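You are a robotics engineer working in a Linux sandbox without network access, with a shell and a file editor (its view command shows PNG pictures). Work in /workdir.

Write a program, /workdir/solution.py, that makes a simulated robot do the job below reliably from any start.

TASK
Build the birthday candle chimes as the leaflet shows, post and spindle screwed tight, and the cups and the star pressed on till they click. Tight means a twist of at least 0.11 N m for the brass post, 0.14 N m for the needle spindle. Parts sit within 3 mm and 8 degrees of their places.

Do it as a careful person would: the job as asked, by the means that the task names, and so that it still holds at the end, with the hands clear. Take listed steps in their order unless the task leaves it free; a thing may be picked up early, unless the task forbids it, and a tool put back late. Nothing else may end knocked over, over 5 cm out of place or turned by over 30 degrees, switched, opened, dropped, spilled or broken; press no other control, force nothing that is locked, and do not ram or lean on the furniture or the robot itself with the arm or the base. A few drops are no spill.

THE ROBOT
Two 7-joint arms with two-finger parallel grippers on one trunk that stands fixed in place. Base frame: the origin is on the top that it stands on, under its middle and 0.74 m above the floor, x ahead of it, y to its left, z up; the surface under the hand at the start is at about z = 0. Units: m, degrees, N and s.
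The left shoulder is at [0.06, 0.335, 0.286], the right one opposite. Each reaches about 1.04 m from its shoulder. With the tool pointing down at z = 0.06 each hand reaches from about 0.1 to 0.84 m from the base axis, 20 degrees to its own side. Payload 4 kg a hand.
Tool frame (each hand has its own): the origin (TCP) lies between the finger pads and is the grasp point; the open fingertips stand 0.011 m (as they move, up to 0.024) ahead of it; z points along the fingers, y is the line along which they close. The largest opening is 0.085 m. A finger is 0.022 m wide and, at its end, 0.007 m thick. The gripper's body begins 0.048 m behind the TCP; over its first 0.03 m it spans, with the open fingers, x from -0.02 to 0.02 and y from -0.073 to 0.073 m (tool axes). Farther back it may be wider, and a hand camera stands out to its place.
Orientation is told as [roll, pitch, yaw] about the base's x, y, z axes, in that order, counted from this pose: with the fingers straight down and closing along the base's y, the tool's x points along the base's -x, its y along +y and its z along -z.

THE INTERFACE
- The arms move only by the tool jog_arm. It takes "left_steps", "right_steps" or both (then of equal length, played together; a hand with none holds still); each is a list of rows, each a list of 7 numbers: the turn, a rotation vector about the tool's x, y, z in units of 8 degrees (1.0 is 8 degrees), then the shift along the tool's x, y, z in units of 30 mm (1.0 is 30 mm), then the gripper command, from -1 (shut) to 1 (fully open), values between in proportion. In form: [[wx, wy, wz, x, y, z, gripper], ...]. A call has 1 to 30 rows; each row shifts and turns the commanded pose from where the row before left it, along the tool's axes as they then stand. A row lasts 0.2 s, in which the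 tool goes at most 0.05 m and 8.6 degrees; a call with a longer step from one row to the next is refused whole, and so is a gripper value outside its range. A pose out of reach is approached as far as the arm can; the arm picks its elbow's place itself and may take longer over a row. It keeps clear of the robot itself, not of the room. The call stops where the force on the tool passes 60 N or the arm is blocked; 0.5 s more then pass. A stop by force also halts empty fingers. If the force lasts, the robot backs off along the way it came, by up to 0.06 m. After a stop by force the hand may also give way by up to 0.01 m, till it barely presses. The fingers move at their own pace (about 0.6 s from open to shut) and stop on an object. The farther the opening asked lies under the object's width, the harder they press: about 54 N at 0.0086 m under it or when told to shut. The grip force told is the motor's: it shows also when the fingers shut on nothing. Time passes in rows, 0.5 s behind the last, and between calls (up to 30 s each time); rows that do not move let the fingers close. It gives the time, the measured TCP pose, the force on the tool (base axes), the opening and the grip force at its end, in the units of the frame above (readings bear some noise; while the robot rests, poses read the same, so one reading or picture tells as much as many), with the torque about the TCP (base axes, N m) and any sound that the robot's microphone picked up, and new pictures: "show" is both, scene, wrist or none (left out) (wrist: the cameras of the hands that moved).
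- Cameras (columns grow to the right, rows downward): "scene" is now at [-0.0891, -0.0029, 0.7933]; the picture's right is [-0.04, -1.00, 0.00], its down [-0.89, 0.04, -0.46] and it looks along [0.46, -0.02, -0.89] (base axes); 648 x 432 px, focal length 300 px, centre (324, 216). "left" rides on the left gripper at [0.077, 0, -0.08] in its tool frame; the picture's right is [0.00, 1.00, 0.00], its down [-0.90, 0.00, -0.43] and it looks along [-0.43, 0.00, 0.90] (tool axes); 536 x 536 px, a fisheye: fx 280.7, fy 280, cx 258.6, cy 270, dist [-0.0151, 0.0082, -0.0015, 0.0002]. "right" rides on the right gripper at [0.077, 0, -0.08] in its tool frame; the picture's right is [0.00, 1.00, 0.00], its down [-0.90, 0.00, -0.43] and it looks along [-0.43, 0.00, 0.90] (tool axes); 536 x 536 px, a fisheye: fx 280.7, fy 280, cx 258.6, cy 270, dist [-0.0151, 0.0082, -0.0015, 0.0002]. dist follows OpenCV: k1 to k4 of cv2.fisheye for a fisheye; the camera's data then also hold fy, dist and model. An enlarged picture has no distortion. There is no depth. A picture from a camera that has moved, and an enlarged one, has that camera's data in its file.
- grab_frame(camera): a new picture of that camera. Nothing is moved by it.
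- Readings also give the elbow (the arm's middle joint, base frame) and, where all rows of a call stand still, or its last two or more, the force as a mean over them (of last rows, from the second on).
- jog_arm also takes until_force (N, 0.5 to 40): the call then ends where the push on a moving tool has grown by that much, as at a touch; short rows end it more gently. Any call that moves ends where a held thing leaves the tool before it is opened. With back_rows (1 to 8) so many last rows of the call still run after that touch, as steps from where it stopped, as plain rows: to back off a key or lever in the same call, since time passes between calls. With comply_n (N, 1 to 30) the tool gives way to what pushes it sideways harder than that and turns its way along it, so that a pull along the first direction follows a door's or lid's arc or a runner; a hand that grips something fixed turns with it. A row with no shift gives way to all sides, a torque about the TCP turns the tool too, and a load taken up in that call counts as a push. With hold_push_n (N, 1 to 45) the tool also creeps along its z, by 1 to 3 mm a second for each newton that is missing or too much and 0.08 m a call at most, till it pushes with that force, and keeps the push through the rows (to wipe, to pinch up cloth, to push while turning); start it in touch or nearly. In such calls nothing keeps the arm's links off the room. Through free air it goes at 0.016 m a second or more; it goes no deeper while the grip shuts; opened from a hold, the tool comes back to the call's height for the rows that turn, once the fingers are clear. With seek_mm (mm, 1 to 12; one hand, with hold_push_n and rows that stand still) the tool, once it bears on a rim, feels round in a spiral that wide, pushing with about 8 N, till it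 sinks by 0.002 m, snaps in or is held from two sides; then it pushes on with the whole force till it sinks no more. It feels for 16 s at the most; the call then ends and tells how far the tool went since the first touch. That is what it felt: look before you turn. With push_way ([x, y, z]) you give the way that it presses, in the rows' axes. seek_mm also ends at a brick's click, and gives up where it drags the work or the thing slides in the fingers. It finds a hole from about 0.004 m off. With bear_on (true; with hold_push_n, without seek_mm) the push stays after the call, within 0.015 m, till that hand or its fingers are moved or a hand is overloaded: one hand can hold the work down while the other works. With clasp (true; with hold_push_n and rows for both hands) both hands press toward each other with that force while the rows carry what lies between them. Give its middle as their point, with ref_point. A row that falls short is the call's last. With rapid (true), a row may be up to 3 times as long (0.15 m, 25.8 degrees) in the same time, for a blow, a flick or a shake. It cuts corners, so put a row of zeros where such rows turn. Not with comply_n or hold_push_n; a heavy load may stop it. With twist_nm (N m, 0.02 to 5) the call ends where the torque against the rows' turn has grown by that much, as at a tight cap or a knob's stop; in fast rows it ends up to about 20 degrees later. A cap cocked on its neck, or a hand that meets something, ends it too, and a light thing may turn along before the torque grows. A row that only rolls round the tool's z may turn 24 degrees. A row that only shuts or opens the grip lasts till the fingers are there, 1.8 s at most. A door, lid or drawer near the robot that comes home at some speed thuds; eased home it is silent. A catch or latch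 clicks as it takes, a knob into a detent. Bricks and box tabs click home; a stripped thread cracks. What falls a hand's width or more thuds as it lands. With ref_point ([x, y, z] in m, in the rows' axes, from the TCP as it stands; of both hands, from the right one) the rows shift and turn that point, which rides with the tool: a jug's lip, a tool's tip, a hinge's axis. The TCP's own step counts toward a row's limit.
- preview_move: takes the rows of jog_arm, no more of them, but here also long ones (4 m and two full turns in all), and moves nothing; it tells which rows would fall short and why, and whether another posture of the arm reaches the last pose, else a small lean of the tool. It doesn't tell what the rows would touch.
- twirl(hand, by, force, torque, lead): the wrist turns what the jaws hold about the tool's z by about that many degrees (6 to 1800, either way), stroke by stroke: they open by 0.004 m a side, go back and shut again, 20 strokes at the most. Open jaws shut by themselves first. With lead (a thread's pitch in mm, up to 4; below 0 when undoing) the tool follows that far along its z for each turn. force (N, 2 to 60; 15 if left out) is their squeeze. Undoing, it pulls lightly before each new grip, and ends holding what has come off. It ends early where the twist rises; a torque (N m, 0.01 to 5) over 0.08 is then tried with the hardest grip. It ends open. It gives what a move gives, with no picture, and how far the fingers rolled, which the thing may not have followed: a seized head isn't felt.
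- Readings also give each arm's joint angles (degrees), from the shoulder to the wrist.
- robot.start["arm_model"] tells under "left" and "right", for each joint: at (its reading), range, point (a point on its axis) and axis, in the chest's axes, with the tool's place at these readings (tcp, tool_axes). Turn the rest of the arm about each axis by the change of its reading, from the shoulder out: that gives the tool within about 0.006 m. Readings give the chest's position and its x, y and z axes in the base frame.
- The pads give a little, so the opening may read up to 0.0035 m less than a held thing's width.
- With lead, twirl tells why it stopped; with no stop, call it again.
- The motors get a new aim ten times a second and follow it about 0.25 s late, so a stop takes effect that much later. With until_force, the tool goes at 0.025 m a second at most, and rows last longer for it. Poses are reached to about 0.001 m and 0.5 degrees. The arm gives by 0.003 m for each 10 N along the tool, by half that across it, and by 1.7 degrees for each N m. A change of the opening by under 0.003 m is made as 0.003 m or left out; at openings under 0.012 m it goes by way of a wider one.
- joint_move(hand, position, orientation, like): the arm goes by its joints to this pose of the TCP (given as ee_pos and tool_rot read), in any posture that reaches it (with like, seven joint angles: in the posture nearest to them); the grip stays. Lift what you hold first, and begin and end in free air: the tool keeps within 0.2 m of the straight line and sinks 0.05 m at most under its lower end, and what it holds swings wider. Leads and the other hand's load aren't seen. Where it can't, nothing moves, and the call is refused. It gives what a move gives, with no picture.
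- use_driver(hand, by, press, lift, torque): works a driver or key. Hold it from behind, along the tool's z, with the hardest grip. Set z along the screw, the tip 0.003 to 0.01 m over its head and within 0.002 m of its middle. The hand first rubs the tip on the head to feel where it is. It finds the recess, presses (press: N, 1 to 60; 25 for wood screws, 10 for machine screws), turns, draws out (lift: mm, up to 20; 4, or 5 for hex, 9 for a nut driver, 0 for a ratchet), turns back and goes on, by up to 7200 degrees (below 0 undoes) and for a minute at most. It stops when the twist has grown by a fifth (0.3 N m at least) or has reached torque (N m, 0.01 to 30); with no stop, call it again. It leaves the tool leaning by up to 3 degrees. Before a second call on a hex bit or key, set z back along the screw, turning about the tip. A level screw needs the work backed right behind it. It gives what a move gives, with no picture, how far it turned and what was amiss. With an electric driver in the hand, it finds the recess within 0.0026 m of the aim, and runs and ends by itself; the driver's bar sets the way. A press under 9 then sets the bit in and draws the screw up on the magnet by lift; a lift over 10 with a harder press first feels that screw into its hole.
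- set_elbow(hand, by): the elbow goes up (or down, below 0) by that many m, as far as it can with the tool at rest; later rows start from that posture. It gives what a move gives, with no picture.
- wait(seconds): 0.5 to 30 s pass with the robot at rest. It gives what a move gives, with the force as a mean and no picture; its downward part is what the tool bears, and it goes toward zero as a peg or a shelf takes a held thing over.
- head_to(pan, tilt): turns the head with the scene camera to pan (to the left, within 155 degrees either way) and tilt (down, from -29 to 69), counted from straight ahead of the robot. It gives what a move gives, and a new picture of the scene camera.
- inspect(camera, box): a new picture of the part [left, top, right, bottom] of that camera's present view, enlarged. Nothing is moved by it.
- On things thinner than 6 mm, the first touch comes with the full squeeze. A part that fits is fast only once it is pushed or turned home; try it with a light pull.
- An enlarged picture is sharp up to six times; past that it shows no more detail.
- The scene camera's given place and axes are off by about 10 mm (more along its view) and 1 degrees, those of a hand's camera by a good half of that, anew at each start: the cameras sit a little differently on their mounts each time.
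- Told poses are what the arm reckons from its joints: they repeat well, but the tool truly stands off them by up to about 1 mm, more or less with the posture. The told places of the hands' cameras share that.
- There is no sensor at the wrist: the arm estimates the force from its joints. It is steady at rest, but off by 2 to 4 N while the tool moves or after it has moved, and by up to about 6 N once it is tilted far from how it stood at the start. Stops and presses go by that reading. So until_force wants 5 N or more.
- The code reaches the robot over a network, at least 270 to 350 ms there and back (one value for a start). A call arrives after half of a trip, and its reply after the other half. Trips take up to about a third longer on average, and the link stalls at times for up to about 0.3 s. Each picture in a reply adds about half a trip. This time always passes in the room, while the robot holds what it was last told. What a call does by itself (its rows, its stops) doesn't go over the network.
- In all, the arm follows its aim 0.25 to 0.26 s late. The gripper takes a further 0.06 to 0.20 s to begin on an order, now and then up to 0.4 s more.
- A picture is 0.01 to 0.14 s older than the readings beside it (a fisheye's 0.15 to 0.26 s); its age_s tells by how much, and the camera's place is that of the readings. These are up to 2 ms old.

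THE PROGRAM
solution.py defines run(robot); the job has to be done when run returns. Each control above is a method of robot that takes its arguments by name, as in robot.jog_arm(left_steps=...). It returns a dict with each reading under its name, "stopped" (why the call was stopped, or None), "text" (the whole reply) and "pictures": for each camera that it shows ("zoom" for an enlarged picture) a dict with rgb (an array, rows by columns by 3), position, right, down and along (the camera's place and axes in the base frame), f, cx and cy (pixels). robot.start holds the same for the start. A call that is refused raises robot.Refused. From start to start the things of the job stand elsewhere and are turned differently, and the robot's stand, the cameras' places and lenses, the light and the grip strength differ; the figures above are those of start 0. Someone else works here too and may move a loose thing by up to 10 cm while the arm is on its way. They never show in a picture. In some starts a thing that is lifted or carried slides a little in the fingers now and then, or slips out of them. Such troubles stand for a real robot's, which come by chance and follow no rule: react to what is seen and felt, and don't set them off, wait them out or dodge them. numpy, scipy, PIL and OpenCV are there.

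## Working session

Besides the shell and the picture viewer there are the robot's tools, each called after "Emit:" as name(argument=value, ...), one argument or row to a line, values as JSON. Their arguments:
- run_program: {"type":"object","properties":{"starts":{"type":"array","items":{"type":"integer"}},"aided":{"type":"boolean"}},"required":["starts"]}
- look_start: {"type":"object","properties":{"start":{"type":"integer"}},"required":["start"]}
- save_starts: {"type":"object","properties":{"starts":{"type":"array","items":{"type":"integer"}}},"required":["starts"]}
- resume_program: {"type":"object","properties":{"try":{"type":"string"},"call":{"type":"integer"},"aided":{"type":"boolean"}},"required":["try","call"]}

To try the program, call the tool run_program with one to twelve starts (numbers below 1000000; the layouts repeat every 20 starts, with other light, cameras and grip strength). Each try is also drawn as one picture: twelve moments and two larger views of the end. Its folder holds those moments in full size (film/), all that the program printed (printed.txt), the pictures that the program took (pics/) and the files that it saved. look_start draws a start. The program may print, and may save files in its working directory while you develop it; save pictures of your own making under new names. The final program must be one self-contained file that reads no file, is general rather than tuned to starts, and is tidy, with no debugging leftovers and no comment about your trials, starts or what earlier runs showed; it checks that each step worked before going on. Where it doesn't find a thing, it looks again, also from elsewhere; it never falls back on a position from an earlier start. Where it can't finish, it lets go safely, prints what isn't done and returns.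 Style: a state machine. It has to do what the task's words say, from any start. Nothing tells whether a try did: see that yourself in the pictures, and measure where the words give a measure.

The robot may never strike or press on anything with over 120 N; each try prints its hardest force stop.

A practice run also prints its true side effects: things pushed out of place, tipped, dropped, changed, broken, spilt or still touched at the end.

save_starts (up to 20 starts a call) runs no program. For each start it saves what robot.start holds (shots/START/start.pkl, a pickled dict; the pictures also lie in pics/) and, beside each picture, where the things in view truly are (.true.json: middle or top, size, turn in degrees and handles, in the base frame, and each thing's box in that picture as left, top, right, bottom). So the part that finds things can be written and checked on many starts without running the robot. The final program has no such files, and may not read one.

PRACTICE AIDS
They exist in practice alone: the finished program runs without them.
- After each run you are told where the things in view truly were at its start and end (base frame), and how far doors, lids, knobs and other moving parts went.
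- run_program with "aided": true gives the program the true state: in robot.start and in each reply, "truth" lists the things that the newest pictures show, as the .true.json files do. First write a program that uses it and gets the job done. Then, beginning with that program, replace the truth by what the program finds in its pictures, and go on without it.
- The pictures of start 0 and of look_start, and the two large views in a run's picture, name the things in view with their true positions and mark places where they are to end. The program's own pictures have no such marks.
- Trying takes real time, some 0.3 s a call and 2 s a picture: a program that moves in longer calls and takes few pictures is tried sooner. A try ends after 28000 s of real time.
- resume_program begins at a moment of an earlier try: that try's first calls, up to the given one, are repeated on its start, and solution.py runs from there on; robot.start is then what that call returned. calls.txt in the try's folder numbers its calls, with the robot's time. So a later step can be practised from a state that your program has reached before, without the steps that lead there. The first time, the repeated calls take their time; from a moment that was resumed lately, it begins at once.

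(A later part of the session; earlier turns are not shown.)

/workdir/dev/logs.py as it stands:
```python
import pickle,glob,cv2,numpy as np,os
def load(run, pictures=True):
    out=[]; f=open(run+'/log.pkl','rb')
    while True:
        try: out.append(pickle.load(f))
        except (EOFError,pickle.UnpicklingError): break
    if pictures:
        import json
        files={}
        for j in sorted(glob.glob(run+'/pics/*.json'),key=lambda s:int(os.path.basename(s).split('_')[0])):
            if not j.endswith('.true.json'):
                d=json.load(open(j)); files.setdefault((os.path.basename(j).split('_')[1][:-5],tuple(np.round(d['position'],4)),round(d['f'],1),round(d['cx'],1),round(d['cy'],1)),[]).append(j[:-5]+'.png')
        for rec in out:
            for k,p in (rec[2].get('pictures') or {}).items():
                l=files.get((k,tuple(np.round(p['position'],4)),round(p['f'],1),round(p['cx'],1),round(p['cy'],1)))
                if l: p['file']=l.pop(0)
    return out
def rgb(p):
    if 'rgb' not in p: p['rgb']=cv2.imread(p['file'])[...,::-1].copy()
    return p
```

```bash
cd /workdir && cat dev/src/h_plan.py; cat dev/src/c_parts.py
```

```text
# Planning grasps

Plan = namedtuple("Plan", "cost arm grip grasp place")
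Plan.__doc__ = """How to pick a part up: the tool's pose in the part's frame, and at the seat if it can go there."""
TURNS = np.arange(0, 360, 15)
SLANTS = -60, -52, -45, -30, -15, 0, 15, 30, 45, 52, 60, 68, 75, 90
OVERTURNED = 105  # the tilt from which a part is set upright before it goes to its seat


def grasp(grip, turn, slant, across, depth):
    """The tool's pose in a part's frame.

    The tool is turned about the part's axis and slanted from it. The middle of the gripped
    stretch lies so many mm across the pads and so deep between them.
    """
    return (at(0, 0, (grip.low + grip.high) / 2) @ turned("yz", [slant, turn]) @ DOWN
            @ at(-across, 0, depth - fingertip(grip.width)))


def from_the_top(grip, turn):
    return grasp(grip, turn, 0, 0, (grip.high - grip.low) / 2)


@functools.cache
def grasps(kind, slants):
    """The tool's poses in the part's frame by turn and style, and what each costs for being a poor hold."""
    grip, points = kind.grip, kind.shape.points
    stretch = np.linspace(grip.low, grip.high, 20)[:, None] * MM * Z
    styles, costs = [], []
    for slant, across, depth in itertools.product(slants, (0, -4, 4, -7, 7, -9, 9), (-1, 0.5, 2, 3, 4.5, 6, 8, 12)):
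        style = grasp(grip, 0, slant, across, depth)
        x, _, z = apply(inv(style), stretch).T / MM
        inset = np.minimum(11 - np.abs(x), fingertip(grip.width) - z)
        covered = np.clip(inset / 4, 0, 1).mean() * max(1, (grip.high - grip.low) / 16)
        if covered > 0.3:
            styles.append(style)
            costs.append(2 * max(0, 1 - covered) + (across / 12) ** 2 + 0.3 * (slant < 0))
    tools = np.array([turned("z", turn) for turn in TURNS])[:, None] @ styles
    hand, gaps = Hand(grip.width + 6, grip.opening), np.full(tools.shape[:2], -1.0)
    for row, turn in enumerate(TURNS):
        if turn in grip.turns:
            own = apply(turned("z", -turn), points)
            own[np.abs(own[:, 1]) < (grip.width / 2 + 0.3) * MM, 1] = 0
            gaps[row] = hand.gaps(np.array(styles), own) if kind.period or not row else gaps[0]
    return tools, costs + crowding((gaps - 0.3 * MM) / (2 * MM))


class Surroundings:
    """What the hand has to keep clear of."""

    def __init__(self, things, cards):
        self.things = things
        points = np.vstack([np.zeros((0, 3)), *(thing.points for thing in things)])
        self.sides = np.array([points[:, 1].min(initial=0) - 0.02, points[:, 1].max(initial=0) + 0.02])
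        self.wall = cards[:, 0].min(initial=0.55) + 0.2
        self.points = np.vstack([points[points[:, 2] > 2 * MM], cards])
        self.coarse = self.points[np.unique(np.round(self.points / 0.008), axis=0, return_index=True)[1]]

    def near(self, spot):
        """The points that a hand at the spot could meet: all close ones, and fewer of the tall far ones."""
        distances = norm(self.coarse - spot, axis=1)
        far = (distances > 0.05) & (distances < 0.45) & (self.coarse[:, 2] > max(0.026, spot[2] - 0.04))
        return np.vstack([self.points[norm(self.points - spot, axis=1) < 0.055], self.coarse[far]])

    def costs(self, arm, grip, tools, costs=0):
        """What it costs to have the hand on a part at each of the poses; endless where it cannot be.

        Nothing is known of the table beyond the kit's sides, so the hand keeps high there if it can.
        """
        hand, lean = grip.hand, angle(tools[..., :3, 2], -Z)
        corners = hand.corners_at(tools)
        beyond = np.maximum(self.sides[0] - corners[..., 1], corners[..., 1] - self.sides[1]) * (corners[..., 2] < 0.14)
        costs = (costs + arm.effort(tools) + np.where(lean < 80, (lean / 50) ** 2, np.inf)
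                 + crowding((self.wall - 0.06 - (arm.wrist(tools) + arm.shoulder)[..., 0]) / 0.08)
                 + (beyond.max(-1).clip(0) / 0.05) ** 2 + ((0.08 - corners[..., 0].min(-1)).clip(0) / 0.05) ** 2)
        gaps = corners[..., 2].min(-1)
        hopeful = (gaps > 0) & np.isfinite(costs)
        if hopeful.any():
            spot = apply(tools[hopeful][costs[hopeful].argmin()], 0.015 * Z)
            heights = corners[hopeful][..., 2] - ground(self.things, corners[hopeful])
            gaps[hopeful] = np.minimum(heights.min(-1), hand.gaps(tools[hopeful], self.near(spot)))
        return costs + crowding(hopeful * (gaps - 0.7 * MM) / (3.5 * MM))

    def hemmed_in(self, grip, tool):
        """What it costs that there is little room to come down to the tool's pose, or to lift a part from it."""
        gap = min(grip.hand.way_up(pose, self.coarse)[1] for pose in (tool @ at(0, 0, -NEAR), raised(tool, LIFT)))
        return np.clip((0.006 - gap) / 0.003, 0, 6)


def alike(tools, tool):
    """Which of the poses are turned nearly as the one."""
    return (tools[..., :3, :3] * tool[:3, :3]).sum((-1, -2)) > 1 + 2 * math.cos(math.radians(25))


def best_apart(costs, tools, count):
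    """The indices of up to so many cheap poses, no two of them turned nearly alike."""
    costs = costs.copy()
    for _ in range(count):
        best = np.unravel_index(costs.argmin(), costs.shape)
        if np.isfinite(costs[best]):
            yield best
            costs[alike(tools, tools[best])] = np.inf


def easiest(arm, tools, costs):
    """The few best of the tool's poses. Of two that cost the same, the one with less rolling comes first."""
    return [tools[best] for best in best_apart(costs + abs(arm.wrist_angles(tools)[1] - arm.roll) / 300, tools, 4)]


def spins(kind):
    """Which turns about its axis a part may have in its seat."""
    return TURNS % 90 == 0 if kind.period else TURNS >= 0


def levelled(part):
    """The part's pose. A turned part is taken to lie with its y axis level."""
    axis = part.pose[:3, 2]
    return part.pose if part.kind.period else frame(part.pose[:3, 3], rot("yz", [angle(axis, Z), heading(axis)]))


def plans(arm, part, seat, around):
    """Grasps that suit both where the part lies and its seat, and some that only serve to lay it elsewhere."""
    grip, (tools, costs) = part.kind.grip, grasps(part.kind, SLANTS)
    picks, places = levelled(part) @ tools, raised(seat.pose, seat.step.loose * MM) @ tools
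    picking = around.costs(arm, grip, picks, costs)
    placing = around.costs(arm, grip, places, np.where(np.isfinite(picking.min(0)), 0, np.inf))
    first, last = arm.wrist_angles(picks)[1], arm.wrist_angles(places)[1]
    both = picking[:, None] + placing + (abs(first - arm.roll)[:, None] + abs(last - first[:, None])) / 400
    turns = np.arange(len(TURNS))
    both[~spins(part.kind)[turns - turns[:, None]]] = np.inf
    for turn, style in best_apart(both.min(1), picks, 4):
        costs = both[turn, :, style]
        pick, place = picks[turn, style], places[costs.argmin(), style]
        cost = costs.min() + around.hemmed_in(grip, pick) + around.hemmed_in(grip, place)
        yield Plan(cost, arm, grip, inv(part.pose) @ pick, place)
    for best in best_apart(picking, picks, 3):
        yield Plan(picking[best] + around.hemmed_in(grip, picks[best]), arm, grip, inv(part.pose) @ picks[best], None)


def righted(part, grip, grasp):
    """How a part is turned as it is laid down: as it lay or, if it is overturned, as upright as the hand can get it."""
    if part.tilt < OVERTURNED:
        return part.pose[:3, :3]
    ups = rot("yz", list(itertools.product(range(120, 181, 5), TURNS))) @ Z @ grasp[:3, :3].T
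    lowest = (part.kind.shape.points @ ups.T).min(0)
    clear = (grip.hand.corners_at(grasp) @ ups.T).min(0) > lowest + 2 * MM
    return tipped(HERE, ups[(ups[:, 2] + 2 * clear).argmax()], Z)[:3, :3]


def pinch(tip, points):
    """The width and the tool's pose for fingertips there, and how poor the hold is. None if the pads would not hold."""
    x, y, z = apply(inv(tip), points).T / MM
    met, near = (abs(x) < 8) & (z < -1.5), (abs(x) < 13) & (z < 1)
    if not met.any() or not 10 < np.ptp(y[near]) < min(np.ptp(y[met]) + 1, 70):
        return None
    low, high = y[met].min(), y[met].max()
    first, second = (np.c_[x, z][met & (abs(y - side) < 0.8)].mean(0) for side in (low, high))
    skew = norm(first - second) / (high - low)
    tool = tip @ at(0, (low + high) / 2, -fingertip(high - low))
    poor = 1 + 4 * skew + ((first + second)[0] / 16) ** 2 + 3 * (np.ptp(y[near]) - (high - low))
    return (high - low, tool, poor) if skew < 0.25 else None


def pinches(arm, part, around):
    """Grasps wherever the pads meet a part from opposite sides. They serve to lay it elsewhere."""
    points, found = part.points, []
    for lean in (45, -45, 55, -55) if part.tilt > OVERTURNED + 30 else (0, 25, -25, 40, -40):
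        for turn in TURNS:
            foot = frame([*part.middle[:2], points[:, 2].min()]) @ turned("z", turn)
            if np.isinf(arm.effort(foot @ turned("y", lean) @ DOWN @ at(0, 0, -28))):
                continue
            for across, height in itertools.product(range(-36, 37, 4), (2.5, 5, 9, 14.5, 17)):
                hold = pinch(foot @ at(across, 0, height + abs(lean) / 6) @ turned("y", lean) @ DOWN, points)
                if hold:
                    grip, tool = Grip(hold[0], 4), hold[1]
                    cost = around.costs(arm, grip, tool[None], hold[2] + (across / 25) ** 2 + height % 12 / 10)[0]
                    if part.tilt > OVERTURNED and np.isfinite(cost):
                        cost += max(0, angle(righted(part, grip, inv(part.pose) @ tool)[:, 2], Z) - 55) / 12
                    found.append(Plan(cost, arm, grip, inv(part.pose) @ tool, None))
        if any(plan.cost < 4 for plan in found):
            break
    if found:
        for best, in best_apart(np.array([plan.cost for plan in found]), np.array([plan.grasp for plan in found]), 4):
            plan = found[best]
            yield plan._replace(cost=plan.cost + around.hemmed_in(plan.grip, part.pose @ plan.grasp))


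def retakes(arms, lying, seat, around):
    """For a part that lies in the open: an arm, a pose of its tool on the part that suits the seat, and the cost."""
    grip, (tools, costs) = lying.kind.grip, grasps(lying.kind, SLANTS)
    picks = levelled(lying) @ tools
    lowest = grip.hand.corners_at(picks)[..., 2].min(-1)
    costs = costs + crowding((lowest - 0.7 * MM) / (3.5 * MM)) + (angle(picks[..., :3, 2], -Z) / 50) ** 2
    for arm in arms:
        placing = around.costs(arm, grip, seat.pose @ tools[spins(lying.kind)], np.where(costs.min(0) < 9, 0, np.inf))
        for best in best_apart(costs + placing.min(0), picks, 3):
            yield arm, picks[best], (costs + placing.min(0))[best]


def open_spots(radius, around):
    """Level spots among the kit with room for a part of that radius, and what each costs for being crowded."""
    spots = np.mgrid[0.18:0.46:0.03, around.sides[0] + 0.06:around.sides[1] - 0.06:0.03, :1].reshape(3, -1).T
    rims = ground(around.things, spots[:, None] + np.c_[ring(radius + 0.015, TURNS), 0 * TURNS])
    spots[:, 2] = rims[:, 0]
    spots = spots[(np.ptp(rims, axis=1) == 0) & (spots[:, 2] < 0.02)]

    def room(height):
        offsets = (around.coarse - spot for spot in spots)
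        return np.array([norm(off[off[:, 2] > height, :2], axis=1).min(initial=1) for off in offsets])

    return spots, crowding((room(0.002) - radius) / 0.04) + 2 * crowding(room(0.12) / 0.14)


def lay_downs(arm, arms, turn, seat, around):
    """Poses of the tool that put the held part, so turned, down where and so heading that it is easy to take up."""
    kind, hold = arm.load.kind, Grip(arm.width)
    spots, costs = open_spots(kind.shape.radius, around)
    places = np.array([frame(spot) for spot in spots]).reshape(-1, 1, 4, 4) @ [turned("z", yaw) for yaw in TURNS]
    tools = places @ resting(kind, turn, 0) @ inv(arm.held)
    lying = Thing(kind, resting(kind, nearest_rest(kind, frame(turn=turn))[:3, :3], 0))
    again = list(retakes(arms, lying, seat, around))
    rough = functools.reduce(np.minimum, (cost + other.effort(places @ pick) for other, pick, cost in again), 20)
    hopeful = np.argsort((rough + costs[:, None] + arm.effort(tools)).min(1))[:25]

    def retaking(poses):
        costs = (around.costs(other, kind.grip, poses @ raised(pick, 5 * MM), cost) for other, pick, cost in again)
        return functools.reduce(np.minimum, costs, 20)

    costs = [costs[k] + around.costs(arm, hold, raised(tools[k], 4 * MM)) + retaking(places[k]) for k in hopeful]
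    return easiest(arm, tools[hopeful], np.array(costs)) if costs else []


# The parts

ROOM = 9  # how many mm wider than a part the fingers open


@dataclass(frozen=True)
class Grip:
    """Where the pads close on a part. Lengths are in mm."""
    width: float
    squeeze: float = 0  # how much less than the width the fingers are told to open
    low: float = 0  # the stretch of the part's axis that is gripped
    high: float = 0
    turns: tuple = tuple(range(0, 360, 15))  # the turns about the axis at which the fingers may close
    room: float = ROOM

    @property
    def opening(self):
        return self.width + self.room

    @property
    def hand(self):
        return Hand(self.width, self.opening)


@dataclass(eq=False)
class Kind:
    name: str
    shape: Shape
    count: int = 1
    tints: tuple = ()
    usual: tuple = ((0, 0),)  # roll and pitch of the ways it lies in the kit
    rests: tuple = ((0, 0),)  # roll and pitch of the ways it can lie on a flat top
    holder: float = 0  # the height at which it stands in its holder, in mm
    period: float = 0  # the turn about z after which it looks the same; 0 for a turned part
    grip: Grip = None


BRASS, COPPER, RED, WHITE, BLUE = range(5)
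HOLES = [at(*place) for place in ring(60, [45, 135, 225, 315])]
PINS = [at(44, 0), at(-44, 0)]
VANE = [(7, -2.1), (58.3, -17.2), (64.4, 0), (58.3, 17.2), (7, 2.1)]
STRIKER = [(0, 0), (1.3, 0.3), (2.2, 1.3), (2.5, 2.5), (2.2, 3.7), (1.3, 4.7), (0, 5)]

BASE = Kind("base", Shape(
    Lathe([(0, 0), (85, 0), (85, 20.5), (84.6, 21.6), (83.5, 22), (0, 22)]),
    Lathe([(0, 22), (14, 22), (14, 26), (3, 26), (3, 37), (2, 38), (0, 38)]),
    *(Lathe([(0, 21.9), (6, 22), (0, 22.1)], hole) for hole in HOLES)),
    tints=(BLUE,), period=90)
POST = Kind("post", Shape(
    Lathe([(0, 0), (11, 0), (11, 18), (6.5, 18), (6.5, 67), (11, 67), (11, 80), (3, 80), (3, 96), (2, 97), (0, 97)])),
    tints=(BRASS,), rests=((0, 0), (0, 90)), holder=12, grip=Grip(22, 6, 67, 80))
CUP = Kind("cup", Shape(
    Lathe([(0, 0), (3.7, 0), (5, 1.3), (5, 12), (18, 12), (18, 13.5), (10, 13.5), (10, 33), (8.3, 33), (7, 31.7),
           (7, 14), (0, 14)])),
    count=4, tints=(BRASS,), usual=((0, 0), (0, 41)), rests=((0, 0), (0, 41), (0, 112), (0, 180)),
    grip=Grip(20, 6, 14, 33))
CANDLE = Kind("candle", Shape(
    Lathe([(0, 0), (5.1, 0), (6.5, 2), (6.5, 74), (1.2, 82.7), (0, 83)])),
    count=4, tints=(RED,), rests=((0, 0), (0, 90)), holder=6, grip=Grip(13, 3, 48, 74))
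BRACKET = Kind("bracket", Shape(
    Prism(oblong(103.5, 13.5), 0.5, 4.5),
    Lathe([(0, 1), (4.1, 1), (4.1, 0), (11, 0), (11, 8), (4.1, 8), (4.1, 1.1), (0, 1.1)]),
    *(Lathe([(0, 4.5), (6, 4.5), (6, 8), (2, 8), (2, 33.5), (0, 33.5)], pin) for pin in PINS)),
    tints=(WHITE,), rests=((0, 0), (110, 0)), holder=22, period=180, grip=Grip(22, 6, 0, 8, (0, 180)))
SPINDLE = Kind("spindle", Shape(
    Lathe([(0, 0), (11, 0), (11, 18.3), (2.8, 18.3), (2.8, 84), (0.5, 88), (0, 88)])),
    tints=(BRASS, WHITE), usual=((0, 97),), rests=((0, 0), (0, 97)), grip=Grip(22, 7, 0, 18.3))
BELL = Kind("bell", Shape(
    Lathe([(0, 4), (2.7, 4), (2.7, 1), (3.6, 0), (18, 0), (18, 8), (16.6, 12.6), (12, 17), (3, 19.5), (2.7, 18.3),
           (2.7, 5), (0, 5)])),
    count=2, tints=(COPPER,), usual=((0, 0), (0, 24)), rests=((0, 0), (0, 165)), grip=Grip(36, 3.5, 0, 8))
WHEEL = Kind("wheel", Shape(
    Lathe([(0, 52), (8, 52), (8, 86.5), (2.5, 86.5), (2.5, 94), (0, 94)]),
    *(Prism(VANE, -0.3, 0.3, at(0, 0, 61.5) @ turned("xz", [25, turn])) for turn in range(0, 360, 45)),
    *(Lathe(STRIKER, at(*place)) for place in ring(63, [45, 135, 225, 315]))),
    tints=(BRASS,), rests=((0, 0), (0, 155)), holder=18, period=90, grip=Grip(16, 6, 70, 86))
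STAR = Kind("star", Shape(
    Prism(ring(np.tile([20, 9], 5), range(90, 450, 36)) + (0, 27.8), -2.8, 2.8, turned("x", 90)),
    Lathe([(0, 9), (2.6, 9), (2.6, 0), (7, 0), (7, 14), (4, 20), (0, 20)])),
    tints=(BRASS,), usual=((97, 0), (97, 25), (97, -25)), rests=((0, 0), (97, 0)), period=180,
    grip=Grip(23.6, 4.6, 10.5, 12.7, (90, 270)))

# The board's origin is under the bracket, the rack's in the middle of the row of candles.
BOARD = Kind("board", Shape(
    Prism(oblong(270, 225), 0, 12, at(65, 77.5)),
    *(Prism(oblong(8, 40), 12, 22, at(x, 0)) for x in (-37, 37)),
    *(Lathe([(0, 12), (2.5, 12), (2.5, top), (0, top)], at(x, y))
      for x, y, top in [(-45, 155, 22), (20, 75, 20), (100, 0, 26), (165, 0, 26), (120, 115, 92)])),
    period=360)
RACK = Kind("rack", Shape(
    Prism(oblong(240, 150), 0, 22, at(0, -40)),
    *(Lathe([(0, 21.9), (5.7, 22), (0, 22.1)], at(x, -80)) for x in (-90, -30, 30, 90))),
    period=360)
SLABS = BASE, BOARD, RACK


@dataclass(eq=False)
class Step:
    """A step of the leaflet. Heights are in mm above the part's final place."""
    kind: Kind
    carrier: Kind
    places: list
    entry: float  # where the part first meets its carrier
    loose: float = 0  # where it sits till it is pressed or screwed home
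    hold: Grip = None  # how it is held from above for that
    twist: float = 0  # the least twist of a tight thread, in N m


STEPS = [
    Step(POST, BASE, [at(0, 0, 26)], 12, 3, Grip(22, 3, 67, 80), 0.11),
    Step(CUP, BASE, [hole @ at(0, 0, 13) for hole in HOLES], 9, 1, Grip(20, 10, 14.5, 33)),
    Step(CANDLE, CUP, [at(0, 0, 14)], 19),
    Step(BRACKET, POST, [at(0, 0, 80)], 17),
    Step(SPINDLE, POST, [at(0, 0, 88)], 9, 6, Grip(5.8, 5.8, 36, 70, room=15), 0.14),
    Step(BELL, BRACKET, [pin @ at(0, 0, 8) for pin in PINS], 26),
    Step(WHEEL, SPINDLE, [at(0, 0, 14)], 22),
    Step(STAR, WHEEL, [at(0, 0, 86)], 8, 1, Grip(5.6, 5.6, 21.5, 45, (0, 180), room=15)),
]


class Seat(namedtuple("Seat", "step carrier number")):
    @property
    def pose(self):
        return self.carrier.pose @ self.step.places[self.number]


@dataclass(eq=False)
class Thing:
    kind: Kind
    pose: np.ndarray
    seat: Seat = None
    fast: bool = False
    moves: int = 0  # how often it was laid elsewhere
    failures: list = field(default_factory=list)  # the grasps that went wrong

    @property
    def middle(self):
        return apply(self.pose, self.kind.shape.middle)

    @property
    def points(self):
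        return apply(self.pose, self.kind.shape.points)

    @property
    def tilt(self):
        return angle(self.pose[:3, 2], Z)


def joined(things):
    """The things as one shape, in the frame of the first."""
    solids = []
    for thing in things:
        for solid in map(copy.copy, thing.kind.shape.solids):
            solid.pose = inv(things[0].pose) @ thing.pose @ solid.pose
            solid.back = inv(solid.pose)
            solids.append(solid)
    return Shape(*solids)


def ground(things, points):
    """The height of the table, or of the slab that lies on it, under each point."""
    heights = np.zeros(points.shape[:-1])
    for thing in things:
        if thing.kind in SLABS:
            slab = thing.kind.shape.solids[0]
            local = apply(inv(thing.pose @ slab.pose), points) * [1.03, 1.03, 0] + slab.high[2] / 2 * Z
            heights = np.maximum(heights, slab.inside(local) * slab.high[2])
    return heights
```

```bash
cd /workdir && ls runs/026_start57 runs/026_start63; cat runs/026_start57/printed.txt | tail -60; echo ------; cat runs/026_start63/printed.txt | tail -40
```

```text
runs/026_start57:
calls.txt
film
film.png
log.pkl
pics
printed.txt
solution.py
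trace.txt

runs/026_start63:
calls.txt
film
film.png
log.pkl
pics
printed.txt
solution.py
trace.txt
carry: the post has left the fingers
carry: the post has left the fingers
pick: the fingers closed to 44 mm instead of 47 mm
review: the left hand cannot rise
review: the left hand cannot rise
review: the left hand cannot rise
review: the left hand cannot rise
review: the left hand cannot rise
review: the left hand cannot rise
review: the left hand cannot rise
review: the left hand cannot rise
review: the left hand cannot rise
review: the left hand cannot rise
review: the left hand cannot rise
review: the left hand cannot rise
review: the left hand cannot rise
review: the left hand cannot rise
review: the left hand cannot rise
Not done: star, 1 of 1.
end 1647s pos1 cup4 can4 bra1 spi1 bel2 whe1 sta0
------
carry: the cup has left the fingers
carry: the bracket has left the fingers
insert: the star has left the fingers
find: no star lies where one was expected
Not done: star, 1 of 1.
end 2014s pos1 cup4 can4 bra1 spi1 bel2 whe1 sta0
```

```bash
cd /workdir && cat dev/calls.py; cat dev/view.py; tail -70 runs/026_start57/trace.txt | cut -c1-220
```

```text
"""calls.py RUN first last [t]"""
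import sys,glob,re; sys.path.insert(0,'/workdir/dev')
from logs import load
import numpy as np
np.set_printoptions(suppress=True,linewidth=200)
def find(run): return glob.glob(f'/workdir/runs/{run}*')[0] if '_' not in run else glob.glob(f'/workdir/runs/*_start{run.split("_")[1]}')[-1] if run[0]=='_' else f'/workdir/runs/{run}'
def calls(run):
    out=[]
    for r in load(find(run),False):
        if r[0][0]!='#': out.append(r)
    return out
if __name__=='__main__':
    C=calls(sys.argv[1]); a,b=map(int,sys.argv[2:4])
    for n in range(a,min(b+1,len(C))):
        name,args,r=C[n][:3]; h=args.get('hand') or args.get('camera') or ('left' if 'left_steps' in args else 'right')
        rows=np.array(args.get(h+'_steps',np.zeros((0,7)))); opts={k:(np.round(v,2).tolist()) for k,v in args.items() if not k.endswith('steps') and k not in('hand','camera','box','push_way')}
        s=f'{n} {name[:7]} {h[0]} '
        if len(rows): s+=f'{len(rows)}r d={np.round(rows[:,3:6].sum(0)*30,1).tolist()} w={np.round(rows[:,:3].sum(0)*8,1).tolist()} g{(rows[-1,6]+1)*42.5:.1f} '
        s+=str(opts or '').replace("'","")
        if h+'_ee_pos' in r: s+=f" t{r['time']:.0f} p={np.round(np.array(r[h+'_ee_pos'])*1e3,1).tolist()} r={r[h+'_tool_rot']} F={r[h+'_contact_force']} Tz={r[h+'_ft_torque'][2]} w{r[h+'_width']*1e3:.1f}/{r[h+'_finger_force']:.0f}"
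        if r.get('stopped'): s+=' STOP '+r['stopped'][:70]
        if 'refused' in r: s+=' REFUSED '+r['refused'][:200]
        m=re.search('heard:.*',r.get('text','')); s+=' '+m.group(0)[:60] if m else ''
        if name=='preview_move': s+=r.get('text','')[:40 if 'every row' in r.get('text','') else 260].replace('\n',' ')
        print(s.replace(', ',' '))
        if len(sys.argv)>4: print('    ',' | '.join(l for l in r.get('text','').split('\n') if not re.match(r'(left|right|chest|head|time)',l))[:500])
"""view.py RUN out first last : overlays of the best fit of each kind on the pictures of those calls"""
exec(open('/workdir/dev/data.py').read())
from calls import find
KINDS={k.name:k for k in (BASE,BRACKET,WHEEL,POST,CANDLE,BELL,CUP,SPINDLE,STAR,BOARD,RACK)}
class Log:
    def __init__(s,run):
        s.dir=find(run); s.calls=[]; s.views={}; s.states=[]; cards=None
        for name,args,r,*_ in load(s.dir):
            if name=='#view': s.views[r['number']]=r
            elif name=='#state':
                cards=r['snap']['cards'] if r['snap']['cards'] is not None else cards; r['snap']['cards']=cards; s.states.append(r)
            else: s.calls.append((name,args,r))
    def view(s,n):
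        v=s.views[n]; V=View(rgb(s.calls[n][2]['pictures']['zoom'])['rgb'],v['pose'],v['focal'],v['centre'],[(Hand(v['width'],v['width']),v['tool'])]); V.number=n; return V
    def state(s,n): return next(q for q in s.states if q['calls'][0]<n<=q['calls'][1])
    def before(s,n): return [q for q in s.states if q['calls'][1]<n][-1]
    def things(s,n):
        q=s.before(n)['snap']; T=[Thing(KINDS[k],p,None,f,b) for k,p,_,f,b in q['things']]
        for t,(_,_,seat,_,_) in zip(T,q['things']): t.seat=seat and Seat(STEPS[seat[0]],T[seat[1]],seat[2])
        return T
    def job(s,n):
        class R: start=None; Refused=Exception
        R.start=dict(s.calls[0][2]); R.start['pictures']={h:dict(p,rgb=np.zeros((536,536,3))) for h,p in R.start['pictures'].items()}
        job=Job(R); q=s.before(n)['snap']; job.things=T=s.things(n); get=lambda i:None if i is None else T[i]
        job.base,job.part,job.cards,job.arm,job.lay=T[0],get(q['part']),q['cards'],job.arms[q['arm']],q['lay']
        job.seat=q['seat'] and Seat(STEPS[q['seat'][0]],T[q['seat'][1]],q['seat'][2])
        last=[r for _,_,r in s.calls[:s.before(n)['calls'][1]+1] if 'left_ee_pos' in r][-1]
        for a,d in zip(job.arms,q['arms']): a.note(last); a.camera,a.opening,a.held,a.load,a.calibrated=d['camera'],d['opening'],d['held'],get(d['load']),d['calibrated']
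        return job
    def picture(s,n):
        v=s.view(n); im=v.rgb[...,::-1].copy(); best={}
        for k,e,p,sc,ns in s.state(n)['fits']:
            if n in ns and (k not in best or sc>=best[k][1] or s.state(n)['name']=='approach'): best[k]=(p,sc)
        for k,(p,sc) in best.items(): overlay(KINDS[k].shape,p,v,im,gap=7*norm(p[:3,3]-v.eye)/v.focal)
        cv2.putText(im,f"{n} {s.state(n)['name']} "+' '.join(f'{k}{sc:.2f}' for k,(p,sc) in best.items()),(4,18),0,0.6,(255,255,255),2); return im
if __name__=='__main__':
    L=Log(sys.argv[1]); ns=[int(x) for x in sys.argv[3:]]; ns=ns if len(ns)==2 else [min(L.views,key=lambda v:abs(v-n)) for n in ns]; ns=[n for n in L.views if ns[0]<=n<=ns[1]] if len(ns)==2 else ns
    mont([L.picture(n) for n in ns],sys.argv[2],min(len(ns),4 if len(ns)>6 else 3),400 if len(ns)>6 else 500)
 1102 #566 l plan     spindle  cpu 1.6 cost 3.7 -> APPROACH
 1116 #571 l approach spindle  cpu 1.0 spi0.55 spi0.55 spi0.50 spi0.59 -> PICK
 1124 #574 l pick     spindle  cpu 0.0  -> CARRY
 1133 #577 l carry    spindle  cpu 0.6 bas0.58 -> INSERT
 1142 #581 l insert   spindle  cpu 0.5 spi0.69 spi0.71 pos0.83 -> CHECK
 1172 #591 l check    spindle  cpu 0.2 spi0.76 -> CHOOSE
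 1172 #592 l choose   spindle  cpu 0.0  -> SCREW
 1172 #592 l screw    spindle  cpu 0.9 spi0.73 -> TIGHTEN
 1305 #640 l tighten  spindle  cpu 1.1 spi0.71 -> REVIEW
 1349 #663 l review   spindle  cpu 6.6 bas0.31 bas0.67 bas0.30 bas0.30 bas0.32 bas0.30 bas0.31 -> CHOOSE
 1352 #666 r choose   bell     cpu 0.2  -> FIND
 1368 #669 r find     bell     cpu 1.6 bel0.82 bel0.87 bel0.87 bel0.77 bel0.88 bel0.87 bel0.78 -> PLAN
 1373 #674 l plan     bell     cpu 1.6 cost 3.0 -> APPROACH
 1381 #678 l approach bell     cpu 1.1 bel0.84 bel0.81 bel0.66 bel0.83 -> PICK
 1395 #683 l pick     bell     cpu 0.0  -> CARRY
 1404 #686 l carry    bell     cpu 0.8 bas0.68 -> INSERT
 1409 #689 l insert   bell     cpu 0.5 bel0.76 bel0.77 bra0.78 -> CHECK
 1424 #697 l check    bell     cpu 0.2 bel0.89 -> CHOOSE
 1424 #698 r choose   bell     cpu 0.1  -> FIND
 1433 #701 r find     bell     cpu 1.3 bel0.88 bel0.87 bel0.87 bel0.79 bel0.88 bel0.88 bel0.79 -> PLAN
 1437 #706 r plan     bell     cpu 0.9 cost 2.8 -> APPROACH
 1437 #708 r approach bell     cpu 0.8 bel0.75 bel0.76 bel0.56 bel0.75 -> PICK
 1446 #712 r pick     bell     cpu 0.0  -> CARRY
 1454 #715 r carry    bell     cpu 0.6 bas0.62 -> INSERT
 1459 #718 r insert   bell     cpu 0.5 bel0.68 bel0.70 bra0.52 -> CHECK
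 1473 #726 r check    bell     cpu 0.2 bel0.78 -> CHOOSE
 1473 #727 r choose   wheel    cpu 0.0  -> FIND
 1473 #727 r find     wheel    cpu 3.3 whe0.06 whe0.05 whe0.06 whe0.80 whe0.80 whe0.42 whe0.38 -> PLAN
 1480 #732 r plan     wheel    cpu 4.2 cost 0.7 -> APPROACH
 1480 #734 r approach wheel    cpu 2.2 whe0.67 whe0.67 whe0.18 whe0.13 whe0.70 -> PICK
 1497 #738 r pick     wheel    cpu 0.0  -> CARRY
 1506 #741 r carry    wheel    cpu 0.6 bas0.61 -> INSERT
 1513 #744 r insert   wheel    cpu 0.5 whe0.73 whe0.73 spi0.00 -> CHECK
 1526 #751 r check    wheel    cpu 0.9 whe0.71 whe0.25 whe0.24 -> CHOOSE
 1526 #752 r choose   star     cpu 0.0  -> FIND
 1526 #752 r find     star     cpu 2.7 sta0.82 sta0.12 sta0.11 sta0.08 sta0.76 sta0.76 sta0.68 -> PLAN
 1531 #757 l plan     star     cpu 3.0 cost 4.0* -> APPROACH
 1543 #763 l approach star     cpu 1.1 sta0.63 sta0.62 sta0.51 sta0.80 -> PICK
 1558 #769 l pick     star     cpu 0.0  -> TROUBLE the fingers closed to 44 mm instead of 47 mm
 1564 #771 l recover  star     cpu 0.0  -> REVIEW
 1568 #773 l review   star     cpu 1.0  -> TROUBLE the left hand cannot rise
 1577 #782 l recover  star     cpu 0.1  -> REVIEW
 1580 #784 l review   star     cpu 0.6  -> TROUBLE the left hand cannot rise
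 1582 #785 l recover  star     cpu 0.1  -> REVIEW
 1585 #787 l review   star     cpu 0.5  -> TROUBLE the left hand cannot rise
 1587 #788 l recover  star     cpu 0.0  -> REVIEW
 1590 #790 l review   star     cpu 0.6  -> TROUBLE the left hand cannot rise
 1592 #791 l recover  star     cpu 0.0  -> REVIEW
 1595 #793 l review   star     cpu 0.4  -> TROUBLE the left hand cannot rise
 1597 #794 l recover  star     cpu 0.1  -> REVIEW
 1600 #796 l review   star     cpu 0.4  -> TROUBLE the left hand cannot rise
 1602 #797 l recover  star     cpu 0.0  -> REVIEW
 1605 #799 l review   star     cpu 0.4  -> TROUBLE the left hand cannot rise
 1606 #800 l recover  star     cpu 0.0  -> REVIEW
 1610 #802 l review   star     cpu 0.5  -> TROUBLE the left hand cannot rise
 1611 #803 l recover  star     cpu 0.0  -> REVIEW
 1614 #805 l review   star     cpu 0.7  -> TROUBLE the left hand cannot rise
 1616 #806 l recover  star     cpu 0.1  -> REVIEW
 1619 #808 l review   star     cpu 0.8  -> TROUBLE the left hand cannot rise
 1622 #809 l recover  star     cpu 0.0  -> REVIEW
 1624 #811 l review   star     cpu 0.5  -> TROUBLE the left hand cannot rise
 1626 #812 l recover  star     cpu 0.1  -> REVIEW
 1629 #814 l review   star     cpu 0.5  -> TROUBLE the left hand cannot rise
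 1631 #815 l recover  star     cpu 0.0  -> REVIEW
 1634 #817 l review   star     cpu 0.5  -> TROUBLE the left hand cannot rise
 1636 #818 l recover  star     cpu 0.1  -> REVIEW
 1639 #820 l review   star     cpu 0.6  -> TROUBLE the left hand cannot rise
 1641 #821 l recover  star     cpu 0.1  -> REVIEW
 1644 #823 l review   star     cpu 0.6  -> TROUBLE the left hand cannot rise
 1646 #824 l finish   star     cpu 0.1  -> DONE
```

```bash
cd /workdir && tail -40 runs/026_start63/trace.txt | cut -c1-220; cat dev/harness.py
```

```text
 1482 #761 r check    wheel    cpu 0.8 whe0.66 whe0.17 whe0.20 -> CHOOSE
 1482 #762 r choose   star     cpu 0.0  -> FIND
 1482 #762 r find     star     cpu 2.1 sta0.67 sta0.78 sta0.78 sta0.67 sta0.78 sta0.78 sta0.68 -> PLAN
 1488 #767 l plan     star     cpu 2.3 cost 6.7 -> APPROACH
 1499 #772 l approach star     cpu 0.9 sta0.68 sta0.67 sta0.58 sta0.76 -> PICK
 1511 #777 l pick     star     cpu 0.0  -> CARRY
 1520 #780 l carry    star     cpu 0.9 bas0.52 -> INSERT
 1526 #783 l insert   star     cpu 0.8 sta0.81 sta0.82 whe0.53 whe0.23 whe0.19 -> TROUBLE the star has left the fingers
 1539 #790 l recover  star     cpu 0.1  -> REVIEW
 1542 #792 l review   star     cpu 5.3 bas0.20 bas0.52 bas0.19 bas0.20 bas0.52 bas0.19 bas0.21 -> CHOOSE
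 1548 #795 l choose   star     cpu 0.0  -> FIND
 1548 #795 l find     star     cpu 2.2 sta0.00 sta0.00 sta0.00 sta0.32 sta0.00 sta0.00 sta0.38 -> TROUBLE no star lies where one was expected
 1555 #800 l recover  star     cpu 0.0  -> REVIEW
 1561 #802 l review   star     cpu 5.5 bas0.21 bas0.54 bas0.19 bas0.20 bas0.51 bas0.18 bas0.20 -> CHOOSE
 1564 #805 l choose   star     cpu 0.0  -> SURVEY
 1564 #805 r survey   star     cpu 8.9 sta0.45 sta0.30 sta0.44 sta0.21 sta0.36 sta0.30 sta0.26 -> CHOOSE
 1602 #833 r choose   star     cpu 0.0  -> SURVEY
 1602 #833 l survey   star     cpu10.3 sta0.33 sta0.29 sta0.22 sta0.27 sta0.23 sta0.34 sta0.25 -> CHOOSE
 1636 #859 l choose   star     cpu 0.0  -> SURVEY
 1636 #859 r survey   star     cpu11.2 sta0.36 sta0.23 sta0.25 sta0.22 sta0.21 sta0.22 sta0.27 -> CHOOSE
 1670 #885 r choose   star     cpu 0.0  -> SURVEY
 1670 #885 l survey   star     cpu12.0 sta0.43 sta0.24 sta0.39 sta0.27 sta0.35 sta0.27 sta0.32 -> CHOOSE
 1705 #911 l choose   star     cpu 0.0  -> SURVEY
 1705 #911 r survey   star     cpu11.7 sta0.25 sta0.25 sta0.26 sta0.41 sta0.29 sta0.34 sta0.24 -> CHOOSE
 1742 #937 r choose   star     cpu 0.0  -> SURVEY
 1742 #937 l survey   star     cpu11.7 sta0.36 sta0.20 sta0.22 sta0.28 sta0.23 sta0.23 sta0.20 -> CHOOSE
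 1785 #965 l choose   star     cpu 0.0  -> SURVEY
 1785 #965 r survey   star     cpu 9.5 sta0.47 sta0.32 sta0.31 sta0.30 sta0.30 sta0.33 sta0.33 -> CHOOSE
 1820 #991 r choose   star     cpu 0.0  -> SURVEY
 1820 #991 l survey   star     cpu11.3 sta0.42 sta0.32 sta0.33 sta0.15 sta0.45 sta0.34 sta0.28 -> CHOOSE
 1855 #1017l choose   star     cpu 0.0  -> SURVEY
 1855 #1017r survey   star     cpu11.3 sta0.23 sta0.33 sta0.24 sta0.20 sta0.23 sta0.21 sta0.22 -> CHOOSE
 1890 #1043r choose   star     cpu 0.0  -> SURVEY
 1890 #1043l survey   star     cpu10.9 sta0.25 sta0.42 sta0.33 sta0.33 sta0.32 sta0.14 sta0.20 -> CHOOSE
 1925 #1069l choose   star     cpu 0.0  -> SURVEY
 1925 #1069r survey   star     cpu11.0 sta0.27 sta0.32 sta0.26 sta0.26 sta0.21 sta0.34 sta0.22 -> CHOOSE
 1962 #1095r choose   star     cpu 0.0  -> SURVEY
 1962 #1095l survey   star     cpu10.4 sta0.36 sta0.20 sta0.27 sta0.22 sta0.20 sta0.23 sta0.20 -> CHOOSE
 1997 #1121l choose   star     cpu 0.0  -> FINISH
 1997 #1121l finish   star     cpu 0.1  -> DONE


# ---- development harness ----
import pickle as _pickle, time as _time, base64 as _b64, zlib as _zlib, traceback as _tb
_KINDS = {k.name: k for k in (BASE, BRACKET, WHEEL, POST, CANDLE, BELL, CUP, SPINDLE, STAR, BOARD, RACK)}
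class _Stop(BaseException): pass
class Recorder:
    def __init__(self, robot):
        self._robot, self.start, self.Refused = robot, robot.start, robot.Refused
        self._file = open('log.pkl', 'wb'); self.time, self.calls = robot.start.get('time', 0), 0; self._note('start', {}, robot.start)
    def _note(self, name, args, reply):
        slim = dict(reply)
        if slim.get('pictures'):
            slim['pictures'] = {k: {a: b for a, b in p.items() if a != 'rgb'} for k, p in slim['pictures'].items()}
        _pickle.dump((name, args, slim, _time.time(), _time.process_time()), self._file); self._file.flush()
    def __getattr__(self, name):
        def call(**args):
            self.calls += 1
            try:
                reply = getattr(self._robot, name)(**args)
            except self.Refused as refusal:
                self._note(name, args, {'refused': str(refusal)}); raise
            self.time = reply.get('time', self.time)
            self._note(name, args, reply)
            return reply
        return call
def _snap(job):
    ix = lambda t: job.things.index(t) if t in job.things else None
    seat = lambda s: s and (STEPS.index(s.step), ix(s.carrier), s.number)
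    return dict(things=[(t.kind.name, t.pose.copy(), seat(t.seat), t.fast, t.moves) for t in job.things], part=ix(job.part), seat=seat(job.seat),
                arm=job.arms.index(job.arm), cards=np.float32(job.cards) if len(job.cards) != getattr(job, '_n', -1) else None, surveys=job.surveys,
                chosen=job.chosen and (job.chosen.cost, (job.chosen.grip.width, job.chosen.grip.squeeze, job.chosen.grip.low, job.chosen.grip.high), job.chosen.grasp, job.chosen.place), lay=job.lay,
                arms=[dict(camera=a.camera, opening=a.opening, held=a.held, load=ix(a.load), calibrated=a.calibrated, pose=a.pose) for a in job.arms])
def _restore(job, s):
    job.things = [Thing(_KINDS[k], p, None, f, n) for k, p, _, f, n in s['things']]
    seat = lambda q: q and Seat(STEPS[q[0]], job.things[q[1]], q[2])
    for t, q in zip(job.things, s['things']): t.seat = seat(q[2])
    get = lambda i: None if i is None else job.things[i]
    job.base, job.part, job.seat, job.arm, job.cards, job.surveys, job.lay = job.things[0], get(s['part']), seat(s['seat']), job.arms[s['arm']], s['cards'], s['surveys'], s['lay']
    if s['chosen']: job.chosen = Plan(s['chosen'][0], job.arm, Grip(*s['chosen'][1]), *s['chosen'][2:])
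    for a, q in zip(job.arms, s['arms']): a.camera, a.opening, a.held, a.load, a.calibrated = q['camera'], q['opening'], q['held'], get(q['load']), q['calibrated']
def run(robot):
    resume = _RESUME and _pickle.loads(_zlib.decompress(_b64.b64decode(_RESUME)))
    if resume:
        robot.start = dict(robot.wait(seconds=0.5)); robot.start['pictures'] = {h: robot.grab_frame(camera=h)['pictures'][h] for h in ('left', 'right')}
    rec = Recorder(robot); job = Job(rec); trace = open('trace.txt', 'w'); G = globals(); fit0, look0 = fit, Arm.look; scores = []; count = [0]
    names = {k.shape: n for n, k in _KINDS.items()}
    def fit1(shape, expected, prior, views, others=(), reach=4 * MM):
        found = fit0(shape, expected, prior, views, others, reach)
        scores.append((names.get(shape, 'base'), expected, found.pose, found.score, [getattr(v, 'number', None) for v in views]))
        return found
    def look1(arm, spot, span):
        view = look0(arm, spot, span); view.number = rec.calls
        rec._note('#view', {}, dict(number=view.number, pose=view.pose, focal=view.focal, centre=view.centre, tool=arm.pose, width=arm.width)); return view
    G['fit'], Arm.look = fit1, look1
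    rng = np.random.default_rng(int(robot.start['pictures']['left']['rgb'].sum())); now = ['']; carries = [0]; jog0 = Arm.jog
    victims = set(rng.choice(17, _DROPS, replace=False).tolist())
    def jog1(arm, rows, **options):
        if arm.load and now[0] == 'carry' and len(rows) > 4 and carries[0] - 1 in victims:
            victims.discard(carries[0] - 1); jog0(arm, rows[:rng.integers(1, len(rows) + 1)])
            print('DROP', arm.load.kind.name, 'at', np.round(arm.load.middle * 1e3), 'call', rec.calls, file=trace, flush=True)
            rec.jog_arm(**{f'{arm.side}_steps': [arm.row(opening=min(85, arm.width + 25))]})
            return jog0(arm, [arm.row()])
        return jog0(arm, rows, **options)
    Arm.jog = jog1
    for st in State:
        name = st.name.lower()
        if hasattr(job, name):
            def f(name=name, g=getattr(job, name)):
                t0, c0, p0, result = rec.time, rec.calls, _time.process_time(), None; scores.clear(); now[0] = name; carries[0] += name == 'carry'
                if name != 'finish' and (count[0] >= _TROUBLES or rec.time > _UNTIL): raise _Stop
                try:
                    result = g(); return result
                except (Trouble, rec.Refused) as e:
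                    count[0] += 1; result = f'TROUBLE {e}'; raise
                finally:
                    rec._note('#state', {}, dict(name=name, result=str(result), snap=_snap(job), fits=list(scores), calls=(c0, rec.calls))); job._n = len(job.cards)
                    shown = ' '.join(f'{s[0][:3]}{s[3]:.2f}' for s in scores[-7:])
                    cost = f'cost {job.chosen.cost:.1f}{"*" * (job.chosen.place is None)}' if name == 'plan' and job.chosen else ''
                    print(f'{t0:5.0f} #{c0:<4d}{job.arm.side[0]} {name:9s}{job.part.kind.name if job.part else "":8s} cpu{_time.process_time() - p0:4.1f} {cost}{shown} -> {str(result).replace("State.", "")}', file=trace, flush=True)
            setattr(job, name, f)
    if resume:
        _restore(job, resume[0]); first, real = resume[1], job.calibrate
        def begin():
            job.calibrate = real; return State[first]
        job.calibrate = begin
    try: job.run()
    except _Stop: print('dev stop')
    except Exception: print(_tb.format_exc()[-700:])
    print(f'end {rec.time:.0f}s', ' '.join(f'{s.kind.name[:3]}{len(job.in_place(s))}' for s in STEPS))
```

```bash
cd /workdir && export OMP_NUM_THREADS=1; python3 dev/calls.py 026_start57 757 792 t | cut -c1-420
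```

```text
757 inspect r 
     4.84 times; it has an f, cx and cy of its own
758 preview r 12r d=[224.8 274.2 -115.2] w=[0.1 0.1 -75.3] g25.0 every row is in reach
     every row is in reach
759 jog_arm r 20r d=[214.5 276.7 -115.2] w=[0.1 0.1 -75.3] g25.0  t1543 p=[239.2 -709.9 359.6] r=[-0.2 0.2 180.0] F=[-1.3 0.6 0.0] Tz=-0.14 w25.2/0
     
760 preview l 12r d=[1240.4 64.4 335.7] w=[0.1 0.1 180.1] g44.6 left hand would fall short: row 10 11 12 (row 10: joint 4 6 at its end (1 is at the shoulder); short by 0.083 m and 10.0 degrees; no clear posture reaches the last pose from here; it does with the tool turned by [-11.0 11.0 0.0] degrees about the base axe
     
761 preview l 12r d=[1240.6 64.4 335.7] w=[0.1 0.1 180.1] g44.6 left hand would fall short: row 11 12 (row 11: the arm would meet the other arm; short by 0.211 m and 0.0 degrees; no clear posture reaches the last pose from here; it does with the tool turned by [-11.0 11.0 0.0] degrees about the base axes)
     
762 preview l 12r d=[-35.9 1034.4 335.7] w=[-0.1 0.1 0.1] g44.6 left hand would fall short: row 10 (row 10: joint 4 6 at its end (1 is at the shoulder); short by 0.073 m and 0.0 degrees; another posture of the arm reaches the last pose)
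     
763 preview l 12r d=[-35.8 1034.5 335.7] w=[-0.1 0.1 0.1] g44.6 every row is in reach
     every row is in reach
764 jog_arm l 1r d=[0.0 0.0 0.0] w=[0.0 0.0 0.0] g56.5  t1546 p=[240.1 709.1 360.5] r=[-0.1 -0.1 -179.9] F=[0.0 -0.1 1.7] Tz=-0.12 w56.8/0
     
765 preview l 12r d=[-36.1 1034.2 300.7] w=[-0.1 0.1 0.1] g56.5 left hand would fall short: row 10 (row 10: joint 4 6 at its end (1 is at the shoulder); short by 0.083 m and 0.0 degrees; another posture of the arm reaches the last pose)
     
766 preview l 12r d=[-36.0 1034.3 300.7] w=[-0.1 0.1 0.1] g56.5 every row is in reach
     every row is in reach
767 jog_arm l 30r d=[134.9 922.2 119.3] w=[-0.1 0.1 0.1] g56.5  t1554 p=[375.6 -211.7 240.4] r=[-0.1 -0.1 -179.9] F=[-1.2 0.0 1.6] Tz=-0.08 w56.8/0
     
768 jog_arm l 10r d=[-170.8 112.2 181.4] w=[-0.0 0.0 0.0] g56.5  t1558 p=[205.1 -324.4 58.8] r=[-0.1 -0.1 -179.9] F=[-1.1 0.3 1.6] Tz=-0.08 w56.8/0
     
769 inspect l 
     4.19 times; it has an f, cx and cy of its own
770 jog_arm l 14r d=[-1.5 0.1 34.2] w=[0.5 1.5 0.6] g56.5 {until_force: 8} t1563 p=[203.4 -324.5 23.5] r=[-0.8 1.3 179.3] F=[0.4 -1.1 2.3] Tz=0.08 w56.8/0
     
771 jog_arm l 1r d=[0.0 0.0 0.0] w=[0.0 0.0 0.0] g43.5  t1564 p=[203.5 -324.6 23.9] r=[-0.7 1.3 179.4] F=[0.7 -1.0 2.1] Tz=0.06 w44.0/0
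     
772 wait r {seconds: 1} t1566 p=[239.5 -709.5 359.6] r=[-0.2 0.2 179.9] F=[-1.2 0.8 0.1] Tz=-0.15 w25.2/0
     
773 jog_arm l 3r d=[1.1 -0.6 -50.0] w=[0.0 0.0 0.0] g43.5  t1568 p=[204.2 -324.2 73.8] r=[-0.7 1.3 179.4] F=[0.6 0.1 0.5] Tz=0.02 w44.0/0
     
774 preview l 12r d=[8.1 -164.1 -220.8] w=[-0.7 -1.3 -0.6] g43.5 left hand would fall short: row 1 2 3 4 5 (row 1: the arm would meet the other arm; short by 0.142 m and 0.0 degrees; another posture of the arm reaches the last pose)
     
775 preview l 12r d=[7.2 -163.6 -220.9] w=[-0.7 -1.3 -0.6] g43.5 left hand would fall short: row 1 (row 1: the arm would meet the other arm; short by 0.028 m and 0.0 degrees; another posture of the arm reaches the last pose)
     
776 preview l 12r d=[-21.7 -194.2 -220.4] w=[-1.0 -1.1 29.4] g43.5 left hand would fall short: row 1 2 3 (row 1: the arm would meet the other arm; short by 0.142 m and 0.0 degrees; another posture of the arm reaches the last pose)
     
777 preview l 12r d=[-22.4 -193.9 -220.4] w=[-1.0 -1.1 29.4] g43.5 left hand would fall short: row 1 2 3 (row 1: the arm would meet the other arm; short by 0.028 m and 0.0 degrees; another posture of the arm reaches the last pose)
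     
778 preview l 11r d=[40.9 -121.6 -221.0] w=[-0.3 -1.4 -30.6] g43.5 left hand would fall short: row 1 2 3 4 5 (row 1: the arm would meet the other arm; short by 0.142 m and 0.0 degrees; another posture of the arm reaches the last pose)
     
779 preview l 12r d=[40.3 -120.4 -221.1] w=[-0.3 -1.4 -30.6] g43.5 left hand would fall short: row 1 (row 1: the arm would meet the other arm; short by 0.028 m and 0.0 degrees; another posture of the arm reaches the last pose)
     
780 preview l 12r d=[-44.5 -206.9 -219.8] w=[-1.2 -0.7 59.4] g43.5 left hand would fall short: row 1 2 3 (row 1: the arm would meet the other arm; short by 0.142 m and 0.0 degrees; another posture of the arm reaches the last pose)
     
781 preview l 12r d=[-45.1 -206.8 -219.8] w=[-1.2 -0.7 59.4] g43.5 left hand would fall short: row 1 (row 1: the arm would meet the other arm; short by 0.049 m and 0.0 degrees; another posture of the arm reaches the last pose)
     
782 jog_arm l 12r d=[7.4 -4.0 -326.1] w=[-0.0 -0.0 -0.0] g43.5  t1577 p=[203.3 -323.3 141.8] r=[-0.7 1.3 179.3] F=[-0.3 -1.8 1.8] Tz=-0.06 w44.0/0
     
783 wait r {seconds: 1} t1579 p=[239.5 -709.5 359.6] r=[-0.2 0.2 179.9] F=[-1.2 0.8 0.2] Tz=-0.14 w25.2/0
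     
784 jog_arm l 3r d=[1.1 -0.6 -50.0] w=[-0.0 -0.0 -0.0] g43.5  t1580 p=[203.3 -323.3 143.8] r=[-0.7 1.3 179.4] F=[0.2 -1.0 1.1] Tz=-0.06 w44.0/0
     
785 jog_arm l 10r d=[5.8 -3.1 -256.1] w=[-0.0 -0.0 -0.0] g43.5  t1582 p=[203.2 -323.3 143.7] r=[-0.7 1.3 179.4] F=[0.2 -1.0 1.0] Tz=-0.06 w44.0/0
     
786 wait r {seconds: 1} t1584 p=[239.5 -709.5 359.6] r=[-0.2 0.2 179.9] F=[-1.2 0.8 0.2] Tz=-0.14 w25.2/0
     
787 jog_arm l 3r d=[1.1 -0.6 -50.0] w=[-0.0 -0.0 -0.0] g43.5  t1585 p=[203.2 -323.3 143.7] r=[-0.7 1.3 179.4] F=[0.2 -1.0 1.1] Tz=-0.06 w44.0/0
     
788 jog_arm l 10r d=[5.8 -3.1 -256.2] w=[-0.0 -0.0 -0.0] g43.5  t1587 p=[203.3 -323.3 143.7] r=[-0.7 1.3 179.4] F=[0.3 -0.9 1.1] Tz=-0.05 w44.0/0
     
789 wait r {seconds: 1} t1589 p=[239.5 -709.5 359.6] r=[-0.2 0.2 179.9] F=[-1.2 0.8 0.2] Tz=-0.14 w25.2/0
     
790 jog_arm l 3r d=[1.1 -0.6 -50.0] w=[-0.0 -0.0 -0.0] g43.5  t1590 p=[203.3 -323.3 143.7] r=[-0.7 1.3 179.4] F=[0.2 -1.0 1.0] Tz=-0.05 w44.0/0
     
791 jog_arm l 10r d=[5.8 -3.1 -256.2] w=[-0.0 -0.0 -0.0] g43.5  t1592 p=[203.2 -323.3 143.7] r=[-0.7 1.3 179.4] F=[0.2 -0.9 1.1] Tz=-0.05 w44.0/0
     
792 wait r {seconds: 1} t1594 p=[239.5 -709.5 359.6] r=[-0.2 0.2 179.9] F=[-1.3 0.8 0.1] Tz=-0.14 w25.2/0
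     
```

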